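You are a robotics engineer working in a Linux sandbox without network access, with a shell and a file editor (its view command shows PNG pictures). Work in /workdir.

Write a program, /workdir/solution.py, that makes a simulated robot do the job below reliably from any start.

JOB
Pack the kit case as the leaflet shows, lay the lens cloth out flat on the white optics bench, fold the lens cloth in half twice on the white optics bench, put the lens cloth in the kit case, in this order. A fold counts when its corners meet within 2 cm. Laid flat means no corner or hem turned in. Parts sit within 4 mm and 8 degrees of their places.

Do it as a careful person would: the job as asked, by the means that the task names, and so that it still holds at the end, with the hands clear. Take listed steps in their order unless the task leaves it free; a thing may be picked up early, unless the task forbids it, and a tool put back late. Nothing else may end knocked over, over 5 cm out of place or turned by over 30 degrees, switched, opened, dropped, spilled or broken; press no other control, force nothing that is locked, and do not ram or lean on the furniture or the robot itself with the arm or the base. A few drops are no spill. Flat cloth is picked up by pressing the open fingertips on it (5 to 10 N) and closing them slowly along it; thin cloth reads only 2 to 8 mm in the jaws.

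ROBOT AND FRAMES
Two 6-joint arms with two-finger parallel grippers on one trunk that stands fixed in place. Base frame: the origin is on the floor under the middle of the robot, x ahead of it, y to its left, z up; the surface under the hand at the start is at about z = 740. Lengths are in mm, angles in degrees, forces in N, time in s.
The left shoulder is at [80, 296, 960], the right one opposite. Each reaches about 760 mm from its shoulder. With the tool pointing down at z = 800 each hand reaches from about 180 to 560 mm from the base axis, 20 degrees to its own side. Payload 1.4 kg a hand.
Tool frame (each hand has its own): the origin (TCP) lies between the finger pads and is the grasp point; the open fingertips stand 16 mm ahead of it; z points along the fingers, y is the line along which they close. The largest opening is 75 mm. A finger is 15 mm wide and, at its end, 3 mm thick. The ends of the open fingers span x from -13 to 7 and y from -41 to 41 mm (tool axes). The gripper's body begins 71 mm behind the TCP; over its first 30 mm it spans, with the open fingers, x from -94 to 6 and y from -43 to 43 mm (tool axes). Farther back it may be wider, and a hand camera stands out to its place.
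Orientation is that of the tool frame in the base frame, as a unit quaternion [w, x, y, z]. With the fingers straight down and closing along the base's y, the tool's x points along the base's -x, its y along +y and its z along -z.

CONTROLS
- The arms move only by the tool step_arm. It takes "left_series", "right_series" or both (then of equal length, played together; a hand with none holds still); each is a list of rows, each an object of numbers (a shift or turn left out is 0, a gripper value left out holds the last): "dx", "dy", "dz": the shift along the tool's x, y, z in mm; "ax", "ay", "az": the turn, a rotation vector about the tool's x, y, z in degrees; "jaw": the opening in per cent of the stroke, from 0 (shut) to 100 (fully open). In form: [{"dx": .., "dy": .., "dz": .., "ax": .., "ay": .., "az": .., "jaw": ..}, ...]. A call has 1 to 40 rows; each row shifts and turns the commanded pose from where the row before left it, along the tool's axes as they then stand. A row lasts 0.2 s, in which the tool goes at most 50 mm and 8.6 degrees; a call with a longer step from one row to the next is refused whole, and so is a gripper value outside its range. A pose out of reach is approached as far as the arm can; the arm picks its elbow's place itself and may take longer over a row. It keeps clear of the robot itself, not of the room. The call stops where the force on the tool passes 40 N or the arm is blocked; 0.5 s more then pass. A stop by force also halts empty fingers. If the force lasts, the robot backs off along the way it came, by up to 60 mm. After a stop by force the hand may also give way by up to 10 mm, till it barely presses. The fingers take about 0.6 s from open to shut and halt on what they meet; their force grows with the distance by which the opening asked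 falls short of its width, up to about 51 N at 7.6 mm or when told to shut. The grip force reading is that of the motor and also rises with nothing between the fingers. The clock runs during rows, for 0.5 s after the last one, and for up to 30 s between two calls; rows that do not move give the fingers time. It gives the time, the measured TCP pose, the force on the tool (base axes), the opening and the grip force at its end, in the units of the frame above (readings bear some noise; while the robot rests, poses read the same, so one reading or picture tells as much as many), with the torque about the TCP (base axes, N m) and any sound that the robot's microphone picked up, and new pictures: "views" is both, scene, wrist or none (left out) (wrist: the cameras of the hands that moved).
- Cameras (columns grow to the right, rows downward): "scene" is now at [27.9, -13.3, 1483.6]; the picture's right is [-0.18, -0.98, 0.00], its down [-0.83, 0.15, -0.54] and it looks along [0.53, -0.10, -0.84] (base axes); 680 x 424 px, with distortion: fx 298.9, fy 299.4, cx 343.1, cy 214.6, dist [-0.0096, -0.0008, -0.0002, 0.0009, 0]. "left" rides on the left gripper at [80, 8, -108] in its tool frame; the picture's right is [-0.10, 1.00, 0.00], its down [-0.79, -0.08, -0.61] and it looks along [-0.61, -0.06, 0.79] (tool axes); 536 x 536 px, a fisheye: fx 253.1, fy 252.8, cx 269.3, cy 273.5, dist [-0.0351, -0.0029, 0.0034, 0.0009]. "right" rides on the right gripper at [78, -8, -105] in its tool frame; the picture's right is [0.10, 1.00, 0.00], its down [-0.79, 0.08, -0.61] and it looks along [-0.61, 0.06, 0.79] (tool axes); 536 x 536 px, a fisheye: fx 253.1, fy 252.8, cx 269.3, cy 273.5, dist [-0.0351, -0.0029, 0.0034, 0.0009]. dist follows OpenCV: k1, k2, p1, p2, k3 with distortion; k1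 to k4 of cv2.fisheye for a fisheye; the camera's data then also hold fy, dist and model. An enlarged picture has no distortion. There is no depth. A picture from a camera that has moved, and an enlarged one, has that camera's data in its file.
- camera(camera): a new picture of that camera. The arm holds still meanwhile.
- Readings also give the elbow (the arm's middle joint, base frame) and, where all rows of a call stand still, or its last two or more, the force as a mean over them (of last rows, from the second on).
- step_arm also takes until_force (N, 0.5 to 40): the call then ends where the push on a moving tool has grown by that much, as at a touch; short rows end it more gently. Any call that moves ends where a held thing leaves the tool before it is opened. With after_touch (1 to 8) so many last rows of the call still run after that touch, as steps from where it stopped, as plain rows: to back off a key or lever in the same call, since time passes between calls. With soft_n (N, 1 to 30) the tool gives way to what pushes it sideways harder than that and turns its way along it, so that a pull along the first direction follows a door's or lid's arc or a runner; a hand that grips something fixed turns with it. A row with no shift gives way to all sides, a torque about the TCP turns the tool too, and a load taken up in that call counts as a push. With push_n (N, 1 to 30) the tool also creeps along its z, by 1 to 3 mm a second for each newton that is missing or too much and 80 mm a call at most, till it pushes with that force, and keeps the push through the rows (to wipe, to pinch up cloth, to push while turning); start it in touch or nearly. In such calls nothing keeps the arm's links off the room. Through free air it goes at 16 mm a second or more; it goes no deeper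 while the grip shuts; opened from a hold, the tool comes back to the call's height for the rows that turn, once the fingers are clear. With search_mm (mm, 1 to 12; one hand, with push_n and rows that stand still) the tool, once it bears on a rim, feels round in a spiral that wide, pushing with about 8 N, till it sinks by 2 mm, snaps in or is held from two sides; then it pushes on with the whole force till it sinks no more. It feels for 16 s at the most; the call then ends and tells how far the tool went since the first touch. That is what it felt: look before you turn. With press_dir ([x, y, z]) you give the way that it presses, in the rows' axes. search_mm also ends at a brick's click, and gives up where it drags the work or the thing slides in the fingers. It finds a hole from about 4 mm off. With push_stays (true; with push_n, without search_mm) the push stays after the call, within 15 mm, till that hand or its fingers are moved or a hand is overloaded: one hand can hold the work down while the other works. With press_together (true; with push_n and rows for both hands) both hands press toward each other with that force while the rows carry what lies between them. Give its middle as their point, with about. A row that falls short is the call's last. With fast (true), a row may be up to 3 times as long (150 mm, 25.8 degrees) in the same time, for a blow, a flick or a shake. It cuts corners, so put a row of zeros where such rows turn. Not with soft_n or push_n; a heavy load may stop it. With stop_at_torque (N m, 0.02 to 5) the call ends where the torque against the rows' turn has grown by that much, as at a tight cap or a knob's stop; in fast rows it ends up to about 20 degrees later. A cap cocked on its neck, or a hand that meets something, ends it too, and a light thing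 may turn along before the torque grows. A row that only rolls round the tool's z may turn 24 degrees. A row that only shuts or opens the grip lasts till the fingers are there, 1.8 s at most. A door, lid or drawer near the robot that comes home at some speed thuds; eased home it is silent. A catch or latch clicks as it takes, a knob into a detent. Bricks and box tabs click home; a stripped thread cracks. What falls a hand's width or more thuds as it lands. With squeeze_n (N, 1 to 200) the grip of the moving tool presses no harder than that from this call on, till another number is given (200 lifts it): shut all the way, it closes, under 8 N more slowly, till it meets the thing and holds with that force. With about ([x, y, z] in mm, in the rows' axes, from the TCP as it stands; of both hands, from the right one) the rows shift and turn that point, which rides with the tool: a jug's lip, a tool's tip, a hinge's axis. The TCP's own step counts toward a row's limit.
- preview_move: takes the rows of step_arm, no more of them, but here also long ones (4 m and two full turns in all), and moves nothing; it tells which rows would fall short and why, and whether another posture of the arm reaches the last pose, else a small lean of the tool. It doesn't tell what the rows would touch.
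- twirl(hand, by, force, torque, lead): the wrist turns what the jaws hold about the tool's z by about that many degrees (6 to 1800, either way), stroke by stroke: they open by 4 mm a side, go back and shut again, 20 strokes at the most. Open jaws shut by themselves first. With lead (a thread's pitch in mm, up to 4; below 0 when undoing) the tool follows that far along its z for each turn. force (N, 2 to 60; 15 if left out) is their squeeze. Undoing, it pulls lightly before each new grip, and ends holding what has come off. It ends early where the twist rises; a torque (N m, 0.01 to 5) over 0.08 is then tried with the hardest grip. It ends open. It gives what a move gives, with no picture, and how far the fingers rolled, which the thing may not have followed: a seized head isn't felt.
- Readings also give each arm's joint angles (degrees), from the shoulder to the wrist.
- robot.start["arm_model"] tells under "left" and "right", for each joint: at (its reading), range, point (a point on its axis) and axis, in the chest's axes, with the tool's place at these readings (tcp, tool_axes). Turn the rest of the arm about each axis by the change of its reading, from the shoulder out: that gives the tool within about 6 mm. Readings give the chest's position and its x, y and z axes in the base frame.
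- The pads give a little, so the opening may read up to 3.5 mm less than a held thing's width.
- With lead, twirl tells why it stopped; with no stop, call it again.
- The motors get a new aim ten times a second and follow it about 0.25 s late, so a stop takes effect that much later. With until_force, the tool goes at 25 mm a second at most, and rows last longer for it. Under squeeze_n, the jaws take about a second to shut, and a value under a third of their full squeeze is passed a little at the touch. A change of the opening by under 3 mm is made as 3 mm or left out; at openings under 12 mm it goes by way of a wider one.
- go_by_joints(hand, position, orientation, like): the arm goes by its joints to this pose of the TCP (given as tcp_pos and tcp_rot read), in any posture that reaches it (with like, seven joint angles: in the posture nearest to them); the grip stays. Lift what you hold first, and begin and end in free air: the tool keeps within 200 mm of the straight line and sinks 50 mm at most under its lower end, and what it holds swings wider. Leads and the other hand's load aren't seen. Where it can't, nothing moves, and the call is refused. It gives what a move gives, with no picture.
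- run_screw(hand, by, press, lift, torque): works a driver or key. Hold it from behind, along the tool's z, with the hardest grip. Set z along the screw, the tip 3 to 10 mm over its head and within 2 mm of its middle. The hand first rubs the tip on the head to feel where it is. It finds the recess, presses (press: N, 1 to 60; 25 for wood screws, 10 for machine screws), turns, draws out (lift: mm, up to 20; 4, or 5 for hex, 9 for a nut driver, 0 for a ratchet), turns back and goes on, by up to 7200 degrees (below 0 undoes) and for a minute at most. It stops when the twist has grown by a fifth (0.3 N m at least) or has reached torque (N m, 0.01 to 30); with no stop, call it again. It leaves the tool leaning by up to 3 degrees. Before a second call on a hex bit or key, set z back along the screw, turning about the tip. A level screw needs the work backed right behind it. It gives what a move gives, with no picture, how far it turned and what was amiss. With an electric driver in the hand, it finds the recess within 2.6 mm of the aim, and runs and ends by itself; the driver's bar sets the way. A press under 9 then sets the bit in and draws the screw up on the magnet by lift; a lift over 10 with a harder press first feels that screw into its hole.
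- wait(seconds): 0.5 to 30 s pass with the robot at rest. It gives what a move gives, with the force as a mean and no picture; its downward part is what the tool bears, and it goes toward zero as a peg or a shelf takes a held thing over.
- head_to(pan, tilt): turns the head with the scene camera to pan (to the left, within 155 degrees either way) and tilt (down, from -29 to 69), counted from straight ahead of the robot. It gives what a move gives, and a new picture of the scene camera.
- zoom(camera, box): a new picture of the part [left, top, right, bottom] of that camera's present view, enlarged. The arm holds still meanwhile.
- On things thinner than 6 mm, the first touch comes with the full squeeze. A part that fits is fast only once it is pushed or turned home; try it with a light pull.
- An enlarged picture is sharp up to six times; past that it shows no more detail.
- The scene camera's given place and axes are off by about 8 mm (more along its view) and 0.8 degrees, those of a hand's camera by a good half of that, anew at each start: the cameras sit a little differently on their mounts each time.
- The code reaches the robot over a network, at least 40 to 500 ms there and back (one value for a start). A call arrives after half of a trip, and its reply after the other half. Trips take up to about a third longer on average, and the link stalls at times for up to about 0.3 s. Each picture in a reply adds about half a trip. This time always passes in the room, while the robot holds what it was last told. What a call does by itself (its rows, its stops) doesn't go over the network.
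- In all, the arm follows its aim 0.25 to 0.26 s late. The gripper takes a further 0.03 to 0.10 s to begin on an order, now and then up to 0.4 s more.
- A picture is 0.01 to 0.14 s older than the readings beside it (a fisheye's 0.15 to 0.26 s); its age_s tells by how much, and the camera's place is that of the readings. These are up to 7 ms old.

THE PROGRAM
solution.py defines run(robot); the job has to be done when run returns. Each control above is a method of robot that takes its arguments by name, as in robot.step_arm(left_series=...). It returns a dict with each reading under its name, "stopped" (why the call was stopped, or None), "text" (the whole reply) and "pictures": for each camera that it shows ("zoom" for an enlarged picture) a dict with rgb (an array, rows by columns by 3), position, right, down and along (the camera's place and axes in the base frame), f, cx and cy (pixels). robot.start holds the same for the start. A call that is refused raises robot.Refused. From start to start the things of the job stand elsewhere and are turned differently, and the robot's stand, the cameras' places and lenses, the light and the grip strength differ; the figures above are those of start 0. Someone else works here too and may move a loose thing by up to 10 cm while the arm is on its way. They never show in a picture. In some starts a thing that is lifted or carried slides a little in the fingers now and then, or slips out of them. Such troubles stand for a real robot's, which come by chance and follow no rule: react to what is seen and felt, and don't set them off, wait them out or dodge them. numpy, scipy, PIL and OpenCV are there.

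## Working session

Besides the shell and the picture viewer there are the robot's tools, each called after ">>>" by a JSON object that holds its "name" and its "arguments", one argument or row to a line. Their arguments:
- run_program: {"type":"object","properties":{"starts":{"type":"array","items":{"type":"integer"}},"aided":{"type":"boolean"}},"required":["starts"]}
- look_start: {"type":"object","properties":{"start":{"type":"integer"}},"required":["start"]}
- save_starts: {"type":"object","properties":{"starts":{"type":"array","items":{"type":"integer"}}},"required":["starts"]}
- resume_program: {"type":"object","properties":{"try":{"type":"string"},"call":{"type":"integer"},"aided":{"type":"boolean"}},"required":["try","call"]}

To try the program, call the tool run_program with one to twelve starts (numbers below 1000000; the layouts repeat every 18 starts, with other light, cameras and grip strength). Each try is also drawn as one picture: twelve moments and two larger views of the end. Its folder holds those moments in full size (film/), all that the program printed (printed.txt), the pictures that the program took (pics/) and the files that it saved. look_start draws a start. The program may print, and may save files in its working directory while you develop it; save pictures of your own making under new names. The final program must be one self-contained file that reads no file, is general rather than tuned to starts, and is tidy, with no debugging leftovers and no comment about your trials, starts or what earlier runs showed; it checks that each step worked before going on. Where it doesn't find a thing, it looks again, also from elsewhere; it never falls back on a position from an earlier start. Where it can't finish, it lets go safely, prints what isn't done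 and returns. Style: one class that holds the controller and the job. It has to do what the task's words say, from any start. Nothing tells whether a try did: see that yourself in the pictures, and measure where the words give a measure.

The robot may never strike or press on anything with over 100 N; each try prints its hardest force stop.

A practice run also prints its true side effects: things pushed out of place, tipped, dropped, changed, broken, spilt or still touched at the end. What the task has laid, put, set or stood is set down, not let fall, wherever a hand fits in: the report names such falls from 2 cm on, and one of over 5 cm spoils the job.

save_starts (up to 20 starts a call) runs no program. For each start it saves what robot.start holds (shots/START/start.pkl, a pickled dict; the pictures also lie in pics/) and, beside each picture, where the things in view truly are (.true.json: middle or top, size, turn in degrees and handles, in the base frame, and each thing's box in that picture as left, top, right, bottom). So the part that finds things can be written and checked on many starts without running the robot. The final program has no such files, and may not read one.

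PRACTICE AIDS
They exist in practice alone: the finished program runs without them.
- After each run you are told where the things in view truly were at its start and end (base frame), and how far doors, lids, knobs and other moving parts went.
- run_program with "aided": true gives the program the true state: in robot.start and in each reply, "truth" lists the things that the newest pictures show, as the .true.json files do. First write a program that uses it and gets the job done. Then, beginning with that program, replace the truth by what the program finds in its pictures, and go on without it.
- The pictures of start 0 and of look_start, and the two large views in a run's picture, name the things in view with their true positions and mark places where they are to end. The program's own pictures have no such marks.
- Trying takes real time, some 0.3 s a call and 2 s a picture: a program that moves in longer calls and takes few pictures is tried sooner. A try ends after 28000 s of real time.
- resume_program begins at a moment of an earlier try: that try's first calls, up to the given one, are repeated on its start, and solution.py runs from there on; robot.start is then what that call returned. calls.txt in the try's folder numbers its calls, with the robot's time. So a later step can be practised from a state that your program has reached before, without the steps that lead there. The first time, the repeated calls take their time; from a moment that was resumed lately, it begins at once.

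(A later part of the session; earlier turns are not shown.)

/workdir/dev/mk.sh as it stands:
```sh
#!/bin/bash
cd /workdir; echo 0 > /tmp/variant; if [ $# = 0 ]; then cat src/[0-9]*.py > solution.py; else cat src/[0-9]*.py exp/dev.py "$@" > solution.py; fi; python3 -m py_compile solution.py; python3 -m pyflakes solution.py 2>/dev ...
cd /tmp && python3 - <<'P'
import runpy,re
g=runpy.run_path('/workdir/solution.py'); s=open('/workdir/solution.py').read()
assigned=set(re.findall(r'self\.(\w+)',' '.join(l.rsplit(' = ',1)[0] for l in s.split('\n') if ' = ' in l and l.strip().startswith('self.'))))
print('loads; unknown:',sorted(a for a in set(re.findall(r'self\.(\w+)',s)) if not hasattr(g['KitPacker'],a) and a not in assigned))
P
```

```bash
cd /workdir && cat exp/full.py exp/dev.py; dev/mk.sh exp/full.py
```

```text
limit(420)
def main(k): k.do_job()


import pickle, time, traceback
np.set_printoptions(precision=1, suppress=True, linewidth=200)
_LOG = open('out.txt', 'w')
def say(*a):
    _LOG.write(' '.join(('%.2f' % x if isinstance(x, float) else str(x)) for x in a) + '\n'); _LOG.flush()
TN = {'case': 'kit case', 'camera': 'vision camera', 'lens': 'camera lens', 'dust cap': 'dust cap', 'lens cap': 'lens cap'}
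class Dev(KitPacker):
    def __init__(s, robot):
        s.log = []; s.T = {}; s.npic = 0; s.t0 = time.time()
        s.note('start', {}, robot.start)
        if 'scene' not in robot.start.get('pictures', {}): robot.start.setdefault('pictures', {})['scene'] = {}
        super().__init__(robot)
    def note(s, name, args, r):
        for t in r.get('truth') or []:
            if 'centre' in t or 'bench' in t['name']: s.T[t['name']] = t
        s.log.append(dict(name=name, args=args, r=r))
    def state(s): return pickle.dumps({k: v for k, v in s.__dict__.items() if k not in ('robot', 'log', 'reply', 'scene')} | {'scene': {k: v for k, v in s.scene.items() if k not in ('hsv', 'shades', 'rgb')}})
    def call(s, control, **a):
        s.log[-1]['state'] = s.state()
        r = super().call(control, **a); s.note(control, a, r)
        n = len(s.log) - 1
        if control == 'step_arm':
            for h in SIDE:
                if h + '_series' in a:
                    p = s.pose(h); z = p[:3, 2]
                    say(n, 't%.0f/%.0f' % (r['t'], time.time() - s.t0), h[0], p[:3, 3], 'yaw %.0f tilt %.0f' % (heading(p[:3, 1]) - 90, np.degrees(np.arccos(-z[2]))), 'F', np.array(r[h + '_contact_force']).round().astype(int), 'op %.1f' % r[h + '_opening'],
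                        ' '.join('%s=%s' % (k[:5], v) for k, v in a.items() if 'series' not in k and k not in ('press_dir', 'views')), 'REACH' * any('out of reach' in k for k in r), (r['stopped'] or '')[:60], r.get('heard', ''))
        else: say(n, control, a)
        return r
    def errors(s, names):
        return {n: (apply(s.pose(n), UP * HEIGHT[n] / 2) - s.T[TN[n]]['centre']).round(1).tolist() for n in names if n in s.things and TN[n] in s.T}
    def observe(s, view, names=None, starts=0):
        h = view['camera']; a = s.pose(h) if h in SIDE else None
        o = super().observe(view, names, starts)
        say('    obs', h[0], ' '.join('%s%d' % (k.replace('dust cap', 'Y').replace('lens cap', 'R')[:3], 100 * v) for k, v in o.items()), np.r_[gap(a, s.pose(h))] if h in SIDE else '')
        return o
    def resume(s, run, n):
        L = pickle.load(open('/workdir/runs/%s/log.pkl' % run, 'rb')); st = pickle.loads(L[n]['state']); st.pop('t0'); st.pop('npic')
        s.log = [dict(name='pad', r={})] * n + s.log
        s.__dict__.update(st); s.turning=0; s.handled|=globals().get('HANDLED',set()); s.front_edge=globals().get('EDGE',s.front_edge); s.scene['rgb'] = np.zeros((424, 680, 3), np.uint8)
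    def save(s):
        s.log[-1]['state'] = s.state(); pickle.dump(s.log, open('log.pkl', 'wb'))
def run(robot):
    k = Dev(robot)
    try: main(k)
    except Exception: say(traceback.format_exc()); print('EXC')
    finally: k.save()
def _cl(s, tag='', at=None, half=230):
    at = np.array([420, 60, 740.]) if at is None else np.array(at, float)
    v = s.close_up(at + box((-half, half), (-half, half), (0,))); t = s.T['lens cloth']; s.npic += 1
    im = v['rgb'][..., ::-1].copy(); cv2.putText(im, '%d %s' % (len(s.log) - 1, tag), (5, 22), 0, .8, (255, 0, 0), 2); cv2.imwrite('c%02d.png' % s.npic, im)
    c = np.array(t['own_corners']) + (s.place('case') - s.T['kit case']['centre']) * [1, 1, 0]
    say('CLOTH', len(s.log) - 1, tag, c.round().astype(int).tolist(), t['lies_open'], t['top_z'], 'sides', length(c - np.roll(c, -1, 0)).round(), {k: v for k, v in t.items() if k not in ('name', 'centre', 'corners', 'top_z', 'own_corners', 'lies_open', 'box')} or '')
    return c
Dev.cl = _cl
def _w(s, hand, tag='', half=65):
    c = s.project(s.view(s.robot.start, hand) if 0 else s.picture(hand), s.tip(hand)).astype(int).tolist() if 0 else [265 if hand == 'left' else 273, 265]
    v = s.view(s.call('zoom', camera=hand, box=[c[0] - half, c[1] - half, c[0] + half, c[1] + half]), hand, 'zoom'); s.npic += 1
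    im = cv2.resize(v['rgb'][..., ::-1], (680, 680))[128:552].copy(); cv2.putText(im, '%d %s' % (len(s.log) - 1, tag), (5, 42), 0, 1.2, (255, 0, 0), 2); cv2.imwrite('c%02d.png' % s.npic, im)
Dev.w = _w
def _wf(s, v, tag=''):
    im = cv2.resize(v['rgb'][..., ::-1], (680, 680))[20:444].copy(); s.npic += 1; cv2.putText(im, '%d %s' % (len(s.log) - 1, tag), (5, 42), 0, 1.2, (255, 120, 0), 2); cv2.imwrite('c%02d.png' % s.npic, im)
Dev.wf = _wf
def _top(s, tag, at, half=170):
    c = s.cl(tag, at, half); v = s.view(s.log[-1]['r'], 'scene', 'zoom'); sc = 212 / half
    P = grid(at[0] - (np.arange(424) - 212) / sc, at[1] - (np.arange(680) - 340) / sc, 744); u = s.project(v, P).astype(np.float32)
    im = cv2.remap(v['rgb'][..., ::-1].copy(), u[..., 0], u[..., 1], cv2.INTER_CUBIC)
    for i, p in enumerate(c): cv2.circle(im, (int(340 - (p[1] - at[1]) * sc), int(212 - (p[0] - at[0]) * sc)), 3, [(255, 0, 0), (0, 255, 0), (255, 255, 0), (255, 0, 255)][i], -1)
    cv2.putText(im, '%d %s' % (len(s.log) - 1, tag), (5, 22), 0, .8, (255, 0, 0), 2); cv2.imwrite('c%02d.png' % s.npic, im); return c
Dev.top = _top
def variant(*options):
    n = int(open('/tmp/variant').read()); open('/tmp/variant', 'w').write(str(n + 1)); say('NOTE variant', options[n]); return options[n]
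def _look(s, hands=tuple(SIDE)):
    v = KitPacker.look_at_cloth(s, hands); t = s.T.get('lens cloth'); P = s.hem(v)[0]; s.npic += 1
    at = (P.min(0) + P.max(0)) / 2; sc = min(424 / (np.ptp(P[:, 0]) + 50), 680 / (np.ptp(P[:, 1]) + 50))
    u = s.project(v, grid(at[0] - (np.arange(424) - 212) / sc, at[1] - (np.arange(680) - 340) / sc, 742)).astype(np.float32)
    im = cv2.remap(v['rgb'][..., ::-1].copy(), u[..., 0], u[..., 1], cv2.INTER_CUBIC); px = lambda p: (int(340 - (p[1] - at[1]) * sc), int(212 - (p[0] - at[0]) * sc))
    for c in s.corners(v): cv2.line(im, px(c.tip + 4 * toward(c.out)), px(c.tip + 14 * toward(c.out)), (0, 0, 0), 2); cv2.putText(im, '%.0f' % c.flaw, px(c.tip + 18 * toward(c.out)), 0, .7, (0, 0, 0), 2)
    note = ''
    if t:
        c = np.array(t['own_corners']) + (s.place('case') - s.T['kit case']['centre']) * [1, 1, 0]
        for i, p in enumerate(c): cv2.circle(im, px(p), 5, [(255, 0, 0), (0, 255, 0), (255, 255, 0), (255, 0, 255)][i], -1)
        note = 'open %.2f sides %s z %s' % (t['lies_open'], length(c - np.roll(c, -1, 0)).round().astype(int), (c[:, 2] - 740).astype(int))
    sh = s.sheet(v) if len(hands) == 2 else None
    if sh: m = s.measure(v, sh); note += ' seen %s %.0f %s' % (m[0].round().astype(int), m[1], np.round([c.flaw for c in sh]).astype(int))
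    say('CLOTH', len(s.log) - 1, note, 'x %.0f..%.0f' % (P[:, 0].min(), P[:, 0].max()))
    cv2.putText(im, '%d' % (len(s.log) - 1), (50, 26), 0, 1, (255, 0, 0), 2); cv2.imwrite('c%02d.png' % s.npic, im); return v
Dev.look_at_cloth = _look
def _pinch(s, grasps, *a):
    r = KitPacker.pinch(s, grasps, *a)
    say('NOTE pinch', len(s.log) - 1, *['%s %s yaw %.0f tilt %.0f op %.1f' % (h[0], s.tip(h).round().astype(int), s.yaw(h), np.degrees(np.arccos(-s.pose(h)[2, 2])), s.opening(h)) for h in grasps]); return r
Dev.pinch = _pinch
def _auto(s):
    """resume: finds the run and call by the robot's time and pose"""
    import glob, os
    r0 = s.robot.start
    for run in open('/tmp/resume_from').read().split():
        L = pickle.load(open('/workdir/runs/%s/log.pkl' % run, 'rb'))
        n = [i for i, e in enumerate(L) if 'state' in e and abs(e['r'].get('t', -9) - r0['t']) < 0.3 and e['r'].get('left_tcp_pos', r0['left_tcp_pos']) == r0['left_tcp_pos']]
        if n: return s.resume(run, n[-1])
def _snap(s, tag=''):
    if s.scene['rgb'].max() == 0 or abs(heading(s.scene['along'])) > 20: s.face([450, 60, 740])
    v = s.view(s.call('zoom', camera='scene', box=[150, 60, 590, 334]), 'scene', 'zoom'); s.npic += 1; t = s.T['lens cloth']
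    im = v['rgb'][..., ::-1].copy(); cv2.putText(im, '%d %s' % (len(s.log) - 1, tag), (50, 26), 0, 1, (255, 0, 0), 2); cv2.imwrite('c%02d.png' % s.npic, im)
    say('CLOTH', len(s.log) - 1, tag, (np.array(t['own_corners']) + (s.place('case') - s.T['kit case']['centre']) * [1, 1, 0]).round().astype(int).tolist())
Dev.snap = _snap
def film(*names):
    for name in names:
        def f(s, *a, _f=getattr(Dev, name), _n=name, **k):
            r = _f(s, *a, **k); keep = s.reply; s.snap(_n); s.reply = keep; return r
        setattr(Dev, name, f)
def print(*a): say('SETBACK' if a[0] == 'Setback:' else 'NOTE', *a)
def _cf2(s, v, sh, a): r = KitPacker.is_folded(s, v, sh, a); say('NOTE folds', 2 if r else 0 if s.is_spread(v, sh) else None); return r
Dev.is_folded = _cf2
def limit(n):
    def call(s, control, _c=Dev.call, **a):
        if len(s.log) > n: raise SystemError('enough')
        return _c(s, control, **a)
    Dev.call = call
def stepwise(parts=(0,4,8,20)):
    def play(s, steps, openings, _p=Dev.play, **o):
        if 'squeeze_n' not in o: return _p(s, steps, openings, **o)
        for a,b in zip(parts,parts[1:]):
            for h in steps: s.w(h,'row%d'%a,60)
            r=_p(s,{h:v[a:b] for h,v in steps.items()},openings[a:b],**o)
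        for h in steps: s.w(h,'op%.1f'%r[h+'_opening'],60)
        return r
    Dev.play=play
def flat_run(k, *cases, calls=75):
    run, n, *rest = variant(*cases); k.resume('065_start%d' % run if isinstance(run, int) else run, n); limit(n + calls)
    for d in rest: globals().update(d)
    k.put_cloth_away()
def layers(k,tag=''):
    c=np.array(k.T['lens cloth']['own_corners']); c=c[getattr(k,'order',np.argsort(-c[:,2]))]
    out=heading(c.mean(0)-k.T['lens cloth']['centre']) if tag!='lead' else 225; d=(c-c[3])[:3]@turn((out-225)*UP); I=lambda v:' '.join('%d'%x for x in v.round())
    say('FOLD' if tag!='lead' else 'TURN',len(k.log)-1,tag,I(c[3,:2]),'| x',I(d[:,0]),'| y',I(d[:,1]),'| z',I(d[:,2]),'| pair %.0f max %.0f'%(length(c[0]-c[1]),length(c[:,None]-c).max()))
def _fold(s,sh):
    if 'lens cloth' in s.T:
        c=np.array(s.T['lens cloth']['own_corners']); far,left=((c-c.mean(0))[:,:2]>0).T
        try: s.order=[np.flatnonzero(m)[0] for m in (far&left,~far&left,~far&~left,far&~left)]; say('NOTE fold',len(s.log)-1,'z',c[s.order,2]-740)
        except IndexError: pass
    KitPacker.fold(s,sh)
Dev.fold=_fold
def _turn(s):
    if 'lens cloth' in s.T and hasattr(s,'order'):
        c=np.array(s.T['lens cloth']['own_corners'])[s.order]; say('FOLD1',len(s.log)-1,'inner-outer L',c[1]-c[0],'R',c[2]-c[3],'hem-edge %.0f'%(c[3,0]-s.front_edge))
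    s.turning=1
    try: KitPacker.turn_over(s)
    finally: s.turning=0
Dev.turn_over=_turn
def _lead(s,*a,**k):
    KitPacker.lead(s,*a,**k)
    if getattr(s,'turning',0) and 'lens cloth' in s.T: layers(s,'lead')
Dev.lead=_lead
def _look2(s,*a,_f=Dev.look_at_cloth):
    v=_f(s,*a)
    if hasattr(s,'order') and 'lens cloth' in s.T and not getattr(s,'turning',0) and s.T['lens cloth']['lies_open']<.35: layers(s)
    return v
Dev.look_at_cloth=_look2
def _sight(s,v,cs,r):
    o=KitPacker.sight(s,v,cs,r); say('NOTE sight',*['MISS' if a is b else '%s %.0f f%.0f'%((a.tip-b.tip)[:2].round(),wrap(a.out-b.out),a.flaw) for a,b in zip(o,cs)]); return o
Dev.sight=_sight
def _gather(s,grasps,poses,span,*a):
    say('NOTE land',*['%s %s'%(h[0],(s.tip(h)-apply(poses[h],TIP)).round(1)) for h in poses]); return KitPacker.gather(s,grasps,poses,span,*a)
Dev.gather=_gather

for _n in ('slant','slide','stow','spread','uncurl'):
    def _f(s,*a,_o=getattr(Dev,_n),_n=_n): say('STEP',len(s.log)-1,_n); return _o(s,*a)
    setattr(Dev,_n,_f)

def _bg(s,v,name,g):
    Dev.observe,o=KitPacker.observe,Dev.observe; t=time.time(); r=KitPacker.best_guess(s,v,name,g); Dev.observe=o
    b=s.belief(); s.restore(r[1]); say('GUESS',len(s.log)-1,name,'%.2f'%r[0],s.errors([name]).get(name),'axis',s.pose(name)[:3,2].round(2),s.things[name][0],'%.0fs'%(time.time()-t)); s.restore(b); return r
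Dev.best_guess=_bg
def _fc(s,v,sh):
    c=np.array(s.T['lens cloth']['own_corners']); r=KitPacker.with_curls(s,v,sh)
    say('CURLS',len(s.log)-1,np.round([x.flaw for x in r]).astype(int),np.array([c[np.argmin(length(c-x.tip)),2]-741 for x in sh]).astype(int),s.steps[-1][:3],s.lays); return r
Dev.with_curls=_fc
def _sn(s,h):
    r=KitPacker.snagged(s,h)
    if r: say('SNAG',len(s.log)-1,h)
    return r
Dev.snagged=_sn
loads; unknown: []
```

>>> {"name": "run_program", "arguments": {
  "starts": [155,156,157,158,159,160,161,162,163,164,165,166],
  "aided": true
}}

```text
start 155: the program ran to its end; ended at 560 s after 262 calls; force stops 0; side effects: none; picture: runs/162_start155/film.png
truly, at the start (base frame, mm): vision camera middle [513.0, 26.0, 765.0], turned 54.0 degrees; camera lens middle [488.0, -62.0, 765.0], turned -116.0 degrees; dust cap middle [383.0, -39.0, 748.0], turned 89.0 degrees; lens cap middle [325.0, -139.0, 748.0], turned -154.0 degrees; lens cloth middle [499.0, 336.0, 760.0], its own corners [[490.0, 410.0, 741.0], [528.0, 328.0, 747.0], [544.0, 200.0, 741.0], [559.0, 284.0, 754.0]], 22% lying open; white optics bench top [555.0, 20.0, 740.0], turned -90.0 degrees; kit case top [410.0, -305.0, 744.0], turned -90.0 degrees; kit case middle [448.0, -305.0, 757.0], turned -90.0 degrees
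truly, at the end (base frame, mm): vision camera middle [556.0, -252.0, 769.0], turned 0.0 degrees; camera lens middle [556.0, -358.0, 769.0], turned -145.0 degrees; dust cap middle [556.0, -252.0, 798.0], turned 27.0 degrees; lens cap middle [556.0, -358.0, 796.0], turned 162.0 degrees; lens cloth middle [415.0, -315.0, 748.0], its own corners [[472.0, -227.0, 747.0], [464.0, -234.0, 749.0], [469.0, -241.0, 749.0], [473.0, -232.0, 745.0]], 27% lying open; white optics bench top [555.0, 20.0, 740.0], turned -90.0 degrees; kit case top [410.0, -305.0, 744.0], turned -90.0 degrees; kit case middle [448.0, -305.0, 757.0], turned -90.0 degrees

start 156: the program ran to its end; ended at 593 s after 246 calls; force stops 0; side effects: none; picture: runs/162_start156/film.png
truly, at the start (base frame, mm): vision camera middle [489.0, -26.0, 765.0], turned -128.0 degrees; camera lens middle [555.0, -95.0, 765.0], turned 78.0 degrees; dust cap middle [390.0, -163.0, 748.0], turned 20.0 degrees; lens cap middle [545.0, -181.0, 748.0], turned -34.0 degrees; lens cloth middle [534.0, 214.0, 762.0], its own corners [[513.0, 278.0, 741.0], [562.0, 211.0, 741.0], [588.0, 81.0, 741.0], [501.0, 222.0, 774.0]], 21% lying open; white optics bench top [605.0, -30.0, 740.0], turned -90.0 degrees; kit case top [460.0, -355.0, 744.0], turned -90.0 degrees; kit case middle [498.0, -355.0, 757.0], turned -90.0 degrees
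truly, at the end (base frame, mm): vision camera middle [606.0, -302.0, 769.0], turned 180.0 degrees; camera lens middle [606.0, -410.0, 769.0], turned 34.0 degrees; dust cap middle [606.0, -302.0, 798.0], turned -10.0 degrees; lens cap middle [606.0, -410.0, 796.0], turned -63.0 degrees; lens cloth middle [482.0, -383.0, 749.0], its own corners [[546.0, -305.0, 749.0], [551.0, -314.0, 759.0], [548.0, -318.0, 746.0], [549.0, -315.0, 748.0]], 26% lying open; white optics bench top [605.0, -30.0, 740.0], turned -90.0 degrees; kit case top [460.0, -355.0, 744.0], turned -90.0 degrees; kit case middle [498.0, -355.0, 757.0], turned -90.0 degrees

start 157: the program ran to its end; ended at 443 s after 214 calls; force stops 0; side effects: none; picture: runs/162_start157/film.png
truly, at the start (base frame, mm): vision camera middle [451.0, -237.0, 765.0], turned -73.0 degrees; camera lens middle [380.0, -245.0, 765.0], turned -162.0 degrees; dust cap middle [465.0, -158.0, 748.0], turned 168.0 degrees; lens cap middle [382.0, -180.0, 748.0], turned 158.0 degrees; lens cloth middle [371.0, 186.0, 755.0], its own corners [[370.0, 250.0, 741.0], [405.0, 178.0, 741.0], [428.0, 51.0, 741.0], [263.0, 132.0, 741.0]], 29% lying open; white optics bench top [505.0, -80.0, 740.0], turned -90.0 degrees; kit case top [360.0, -405.0, 744.0], turned -90.0 degrees; kit case middle [398.0, -405.0, 757.0], turned -90.0 degrees; leaflet middle [673.0, -49.0, 873.0], turned -85.0 degrees
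truly, at the end (base frame, mm): vision camera middle [505.0, -351.0, 769.0], turned -90.0 degrees; camera lens middle [506.0, -458.0, 769.0], turned 168.0 degrees; dust cap middle [505.0, -351.0, 798.0], turned 138.0 degrees; lens cap middle [506.0, -458.0, 796.0], turned 127.0 degrees; lens cloth middle [348.0, -391.0, 748.0], its own corners [[374.0, -299.0, 761.0], [380.0, -299.0, 754.0], [374.0, -302.0, 760.0], [368.0, -301.0, 757.0]], 27% lying open; white optics bench top [505.0, -80.0, 740.0], turned -90.0 degrees; kit case top [360.0, -405.0, 744.0], turned -90.0 degrees; kit case middle [398.0, -405.0, 757.0], turned -90.0 degrees; small carriage middle [345.0, 860.0, 767.0], turned -98.0 degrees; bearing cap middle [440.0, 825.0, 748.0], turned -98.0 degrees; thumb nut middle [520.0, 765.0, 749.0], turned -90.0 degrees

start 158: the program ran to its end; ended at 944 s after 420 calls; force stops 0; side effects: lens cloth is still touched; picture: runs/162_start158/film.png
truly, at the start (base frame, mm): vision camera middle [523.0, -86.0, 765.0], turned 155.0 degrees; camera lens middle [534.0, -165.0, 765.0], turned -27.0 degrees; dust cap middle [274.0, -60.0, 748.0], turned -130.0 degrees; lens cap middle [441.0, -71.0, 748.0], turned 48.0 degrees; lens cloth middle [413.0, 240.0, 760.0], its own corners [[402.0, 304.0, 741.0], [445.0, 234.0, 741.0], [469.0, 115.0, 741.0], [396.0, 145.0, 755.0]], 21% lying open; white optics bench top [505.0, -30.0, 740.0], turned -90.0 degrees; kit case top [360.0, -355.0, 744.0], turned -90.0 degrees; kit case middle [398.0, -355.0, 757.0], turned -90.0 degrees; leaflet middle [685.0, -63.0, 873.0], turned -90.0 degrees
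truly, at the end (base frame, mm): vision camera middle [505.0, -301.0, 769.0], turned 90.0 degrees; camera lens middle [506.0, -410.0, 769.0], turned -58.0 degrees; dust cap middle [505.0, -301.0, 798.0], turned -174.0 degrees; lens cap middle [506.0, -410.0, 796.0], turned 2.0 degrees; lens cloth middle [307.0, 0.0, 748.0], its own corners [[235.0, -74.0, 743.0], [258.0, -52.0, 742.0], [242.0, -60.0, 741.0], [229.0, -59.0, 752.0]], 27% lying open; white optics bench top [505.0, -30.0, 740.0], turned -90.0 degrees; kit case top [360.0, -355.0, 744.0], turned -90.0 degrees; kit case middle [398.0, -355.0, 757.0], turned -90.0 degrees; leaflet middle [687.0, -63.0, 873.0], turned -90.0 degrees

start 159: the program ran to its end; ended at 524 s after 256 calls; force stops 0; side effects: none; picture: runs/162_start159/film.png
truly, at the start (base frame, mm): vision camera middle [571.0, -283.0, 765.0], turned 108.0 degrees; camera lens middle [369.0, -237.0, 765.0], turned -18.0 degrees; dust cap middle [468.0, -131.0, 748.0], turned -14.0 degrees; lens cap middle [463.0, -246.0, 748.0], turned 96.0 degrees; lens cloth middle [450.0, 203.0, 761.0], its own corners [[442.0, 260.0, 741.0], [477.0, 194.0, 741.0], [499.0, 76.0, 741.0], [413.0, 171.0, 755.0]], 19% lying open; white optics bench top [505.0, -130.0, 740.0], turned -90.0 degrees; kit case top [360.0, -455.0, 744.0], turned -90.0 degrees; kit case middle [398.0, -455.0, 757.0], turned -90.0 degrees
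truly, at the end (base frame, mm): vision camera middle [506.0, -402.0, 769.0], turned 90.0 degrees; camera lens middle [506.0, -509.0, 769.0], turned -63.0 degrees; dust cap middle [506.0, -402.0, 798.0], turned -57.0 degrees; lens cap middle [506.0, -509.0, 796.0], turned 51.0 degrees; lens cloth middle [369.0, -451.0, 748.0], its own corners [[423.0, -363.0, 745.0], [421.0, -364.0, 749.0], [410.0, -365.0, 758.0], [422.0, -377.0, 754.0]], 26% lying open; white optics bench top [505.0, -130.0, 740.0], turned -90.0 degrees; kit case top [360.0, -455.0, 744.0], turned -90.0 degrees; kit case middle [398.0, -455.0, 757.0], turned -90.0 degrees; small carriage middle [345.0, 810.0, 767.0], turned -98.0 degrees; bearing cap middle [440.0, 775.0, 748.0], turned -98.0 degrees; thumb nut middle [520.0, 715.0, 749.0], turned -90.0 degrees; thumb nut middle [520.0, 775.0, 749.0], turned -90.0 degrees

start 160: the program ran to its end; ended at 985 s after 409 calls; force stops 0; side effects: none; picture: runs/162_start160/film.png
truly, at the start (base frame, mm): vision camera middle [501.0, -34.0, 765.0], turned 82.0 degrees; camera lens middle [541.0, 19.0, 765.0], turned -179.0 degrees; dust cap middle [417.0, -28.0, 748.0], turned -109.0 degrees; lens cap middle [355.0, -81.0, 748.0], turned 161.0 degrees; lens cloth middle [556.0, 366.0, 761.0], its own corners [[543.0, 429.0, 741.0], [580.0, 357.0, 741.0], [588.0, 234.0, 741.0], [608.0, 293.0, 762.0]], 20% lying open; white optics bench top [605.0, 70.0, 740.0], turned -90.0 degrees; kit case top [460.0, -255.0, 744.0], turned -90.0 degrees; leaflet middle [706.0, 94.0, 873.0], turned -87.0 degrees; kit case middle [498.0, -255.0, 757.0], turned -90.0 degrees
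truly, at the end (base frame, mm): vision camera middle [606.0, -201.0, 769.0], turned 90.0 degrees; camera lens middle [606.0, -309.0, 769.0], turned 149.0 degrees; dust cap middle [606.0, -201.0, 798.0], turned -125.0 degrees; lens cap middle [606.0, -309.0, 796.0], turned 131.0 degrees; lens cloth middle [450.0, -242.0, 748.0], its own corners [[475.0, -149.0, 761.0], [470.0, -153.0, 757.0], [477.0, -151.0, 761.0], [480.0, -149.0, 753.0]], 26% lying open; white optics bench top [605.0, 70.0, 740.0], turned -90.0 degrees; kit case top [460.0, -255.0, 744.0], turned -90.0 degrees

start 161: the program ran to its end; ended at 586 s after 237 calls; force stops 0; side effects: none; picture: runs/162_start161/film.png
truly, at the start (base frame, mm): vision camera middle [545.0, -197.0, 765.0], turned 39.0 degrees; camera lens middle [503.0, -135.0, 765.0], turned 13.0 degrees; dust cap middle [436.0, -202.0, 748.0], turned 13.0 degrees; lens cap middle [320.0, -110.0, 748.0], turned 53.0 degrees; lens cloth middle [442.0, 260.0, 759.0], its own corners [[397.0, 316.0, 741.0], [458.0, 250.0, 741.0], [526.0, 161.0, 741.0], [479.0, 295.0, 741.0]], 22% lying open; white optics bench top [555.0, -80.0, 740.0], turned -90.0 degrees; kit case top [410.0, -405.0, 744.0], turned -90.0 degrees; kit case middle [448.0, -405.0, 757.0], turned -90.0 degrees; leaflet middle [730.0, -37.0, 873.0], turned -99.0 degrees
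truly, at the end (base frame, mm): vision camera middle [556.0, -351.0, 769.0], turned 0.0 degrees; camera lens middle [557.0, -458.0, 769.0], turned -17.0 degrees; dust cap middle [556.0, -351.0, 798.0], turned -3.0 degrees; lens cap middle [557.0, -458.0, 796.0], turned 8.0 degrees; lens cloth middle [406.0, -390.0, 748.0], its own corners [[438.0, -299.0, 767.0], [443.0, -299.0, 763.0], [444.0, -310.0, 759.0], [433.0, -304.0, 761.0]], 27% lying open; white optics bench top [555.0, -80.0, 740.0], turned -90.0 degrees; kit case top [410.0, -405.0, 744.0], turned -90.0 degrees; kit case middle [448.0, -405.0, 757.0], turned -90.0 degrees; small carriage middle [395.0, 860.0, 767.0], turned -98.0 degrees

start 162: the program ran to its end; ended at 891 s after 413 calls; force stops 0; side effects: none; picture: runs/162_start162/film.png
truly, at the start (base frame, mm): vision camera middle [560.0, 79.0, 765.0], turned -160.0 degrees; camera lens middle [351.0, 141.0, 765.0], turned 131.0 degrees; dust cap middle [464.0, 131.0, 748.0], turned 33.0 degrees; lens cap middle [443.0, -41.0, 748.0], turned -111.0 degrees; lens cloth middle [498.0, 399.0, 759.0], its own corners [[455.0, 454.0, 741.0], [518.0, 403.0, 741.0], [588.0, 308.0, 741.0], [580.0, 405.0, 742.0]], 20% lying open; white optics bench top [555.0, 120.0, 740.0], turned -90.0 degrees; kit case top [410.0, -205.0, 744.0], turned -90.0 degrees; kit case middle [448.0, -205.0, 757.0], turned -90.0 degrees; leaflet middle [717.0, 151.0, 873.0], turned -95.0 degrees
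truly, at the end (base frame, mm): vision camera middle [556.0, -152.0, 769.0], turned -180.0 degrees; camera lens middle [556.0, -259.0, 769.0], turned 70.0 degrees; dust cap middle [556.0, -152.0, 798.0], turned -31.0 degrees; lens cap middle [556.0, -259.0, 796.0], turned -171.0 degrees; lens cloth middle [425.0, -224.0, 748.0], its own corners [[491.0, -153.0, 748.0], [482.0, -150.0, 748.0], [487.0, -142.0, 746.0], [488.0, -147.0, 745.0]], 26% lying open; white optics bench top [555.0, 120.0, 740.0], turned -90.0 degrees; kit case top [410.0, -205.0, 744.0], turned -90.0 degrees

start 163: the program ran to its end; ended at 475 s after 215 calls; force stops 0; side effects: none; picture: runs/162_start163/film.png
truly, at the start (base frame, mm): vision camera middle [482.0, -136.0, 765.0], turned 140.0 degrees; camera lens middle [545.0, -20.0, 765.0], turned -37.0 degrees; dust cap middle [380.0, -102.0, 748.0], turned 70.0 degrees; lens cap middle [686.0, -204.0, 748.0], turned 78.0 degrees; lens cloth middle [482.0, 329.0, 760.0], its own corners [[452.0, 390.0, 741.0], [506.0, 338.0, 747.0], [555.0, 216.0, 741.0], [546.0, 269.0, 744.0]], 21% lying open; white optics bench top [605.0, -30.0, 740.0], turned -90.0 degrees; kit case top [460.0, -355.0, 744.0], turned -90.0 degrees; kit case middle [498.0, -355.0, 757.0], turned -90.0 degrees; leaflet middle [737.0, 77.0, 873.0], turned -85.0 degrees
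truly, at the end (base frame, mm): vision camera middle [606.0, -301.0, 769.0], turned 90.0 degrees; camera lens middle [606.0, -409.0, 769.0], turned -82.0 degrees; dust cap middle [606.0, -301.0, 798.0], turned 41.0 degrees; lens cap middle [606.0, -409.0, 796.0], turned 64.0 degrees; lens cloth middle [479.0, -374.0, 748.0], its own corners [[542.0, -295.0, 752.0], [542.0, -299.0, 749.0], [544.0, -304.0, 754.0], [539.0, -301.0, 751.0]], 26% lying open; white optics bench top [605.0, -30.0, 740.0], turned -90.0 degrees; kit case top [460.0, -355.0, 744.0], turned -90.0 degrees; kit case middle [498.0, -355.0, 757.0], turned -90.0 degrees

start 164: the program ran to its end; ended at 511 s after 232 calls; force stops 0; side effects: none; picture: runs/162_start164/film.png
truly, at the start (base frame, mm): vision camera middle [576.0, -184.0, 765.0], turned -124.0 degrees; camera lens middle [466.0, -75.0, 765.0], turned 121.0 degrees; dust cap middle [387.0, -229.0, 748.0], turned 40.0 degrees; lens cap middle [566.0, -73.0, 748.0], turned -89.0 degrees; lens cloth middle [431.0, 240.0, 763.0], its own corners [[408.0, 292.0, 741.0], [462.0, 242.0, 741.0], [488.0, 109.0, 741.0], [409.0, 245.0, 786.0]], 20% lying open; white optics bench top [555.0, -80.0, 740.0], turned -90.0 degrees; kit case top [410.0, -405.0, 744.0], turned -90.0 degrees; kit case middle [448.0, -405.0, 757.0], turned -90.0 degrees
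truly, at the end (base frame, mm): vision camera middle [556.0, -353.0, 769.0], turned 180.0 degrees; camera lens middle [556.0, -460.0, 769.0], turned 80.0 degrees; dust cap middle [556.0, -353.0, 798.0], turned 26.0 degrees; lens cap middle [556.0, -460.0, 797.0], turned -135.0 degrees; lens cloth middle [419.0, -416.0, 749.0], its own corners [[480.0, -337.0, 745.0], [474.0, -337.0, 752.0], [467.0, -329.0, 746.0], [479.0, -338.0, 747.0]], 26% lying open; white optics bench top [555.0, -80.0, 740.0], turned -90.0 degrees; kit case top [410.0, -405.0, 744.0], turned -90.0 degrees; kit case middle [448.0, -405.0, 757.0], turned -90.0 degrees; small carriage middle [395.0, 860.0, 767.0], turned -98.0 degrees

start 165: the program ran to its end; ended at 574 s after 260 calls; force stops 0; side effects: none; picture: runs/162_start165/film.png
truly, at the start (base frame, mm): vision camera middle [490.0, -162.0, 765.0], turned -165.0 degrees; camera lens middle [558.0, -208.0, 765.0], turned -121.0 degrees; dust cap middle [407.0, -228.0, 748.0], turned -48.0 degrees; lens cap middle [318.0, -38.0, 748.0], turned -152.0 degrees; lens cloth middle [425.0, 165.0, 761.0], its own corners [[428.0, 253.0, 741.0], [430.0, 167.0, 741.0], [432.0, 23.0, 741.0], [465.0, 186.0, 772.0]], 20% lying open; white optics bench top [555.0, -80.0, 740.0], turned -90.0 degrees; kit case top [410.0, -405.0, 744.0], turned -90.0 degrees; kit case middle [448.0, -405.0, 757.0], turned -90.0 degrees; leaflet middle [721.0, -88.0, 873.0], turned -94.0 degrees
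truly, at the end (base frame, mm): vision camera middle [556.0, -351.0, 769.0], turned -180.0 degrees; camera lens middle [556.0, -459.0, 769.0], turned -151.0 degrees; dust cap middle [556.0, -351.0, 798.0], turned -62.0 degrees; lens cap middle [556.0, -459.0, 796.0], turned 149.0 degrees; lens cloth middle [424.0, -421.0, 748.0], its own corners [[479.0, -339.0, 747.0], [478.0, -340.0, 754.0], [474.0, -337.0, 748.0], [478.0, -338.0, 748.0]], 26% lying open; white optics bench top [555.0, -80.0, 740.0], turned -90.0 degrees; kit case top [410.0, -405.0, 744.0], turned -90.0 degrees; kit case middle [448.0, -405.0, 757.0], turned -90.0 degrees; small carriage middle [395.0, 860.0, 767.0], turned -98.0 degrees

start 166: the program ran to its end; ended at 723 s after 289 calls; force stops 0; side effects: none; picture: runs/162_start166/film.png
truly, at the start (base frame, mm): vision camera middle [477.0, -101.0, 765.0], turned 147.0 degrees; camera lens middle [536.0, 35.0, 765.0], turned -97.0 degrees; dust cap middle [482.0, 60.0, 748.0], turned -76.0 degrees; lens cap middle [574.0, -24.0, 748.0], turned 88.0 degrees; lens cloth middle [486.0, 295.0, 760.0], its own corners [[434.0, 344.0, 741.0], [494.0, 303.0, 741.0], [594.0, 205.0, 741.0], [458.0, 271.0, 774.0]], 19% lying open; white optics bench top [555.0, 70.0, 740.0], turned -90.0 degrees; kit case top [410.0, -255.0, 744.0], turned -90.0 degrees; kit case middle [448.0, -255.0, 757.0], turned -90.0 degrees; leaflet middle [749.0, 117.0, 873.0], turned -90.0 degrees
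truly, at the end (base frame, mm): vision camera middle [555.0, -202.0, 769.0], turned 90.0 degrees; camera lens middle [556.0, -308.0, 769.0], turned -126.0 degrees; dust cap middle [555.0, -202.0, 798.0], turned -108.0 degrees; lens cap middle [556.0, -308.0, 796.0], turned 56.0 degrees; lens cloth middle [426.0, -268.0, 748.0], its own corners [[486.0, -188.0, 745.0], [486.0, -187.0, 749.0], [476.0, -181.0, 751.0], [482.0, -193.0, 763.0]], 26% lying open; white optics bench top [555.0, 70.0, 740.0], turned -90.0 degrees; kit case top [410.0, -255.0, 744.0], turned -90.0 degrees; kit case middle [448.0, -255.0, 757.0], turned -90.0 degrees
```

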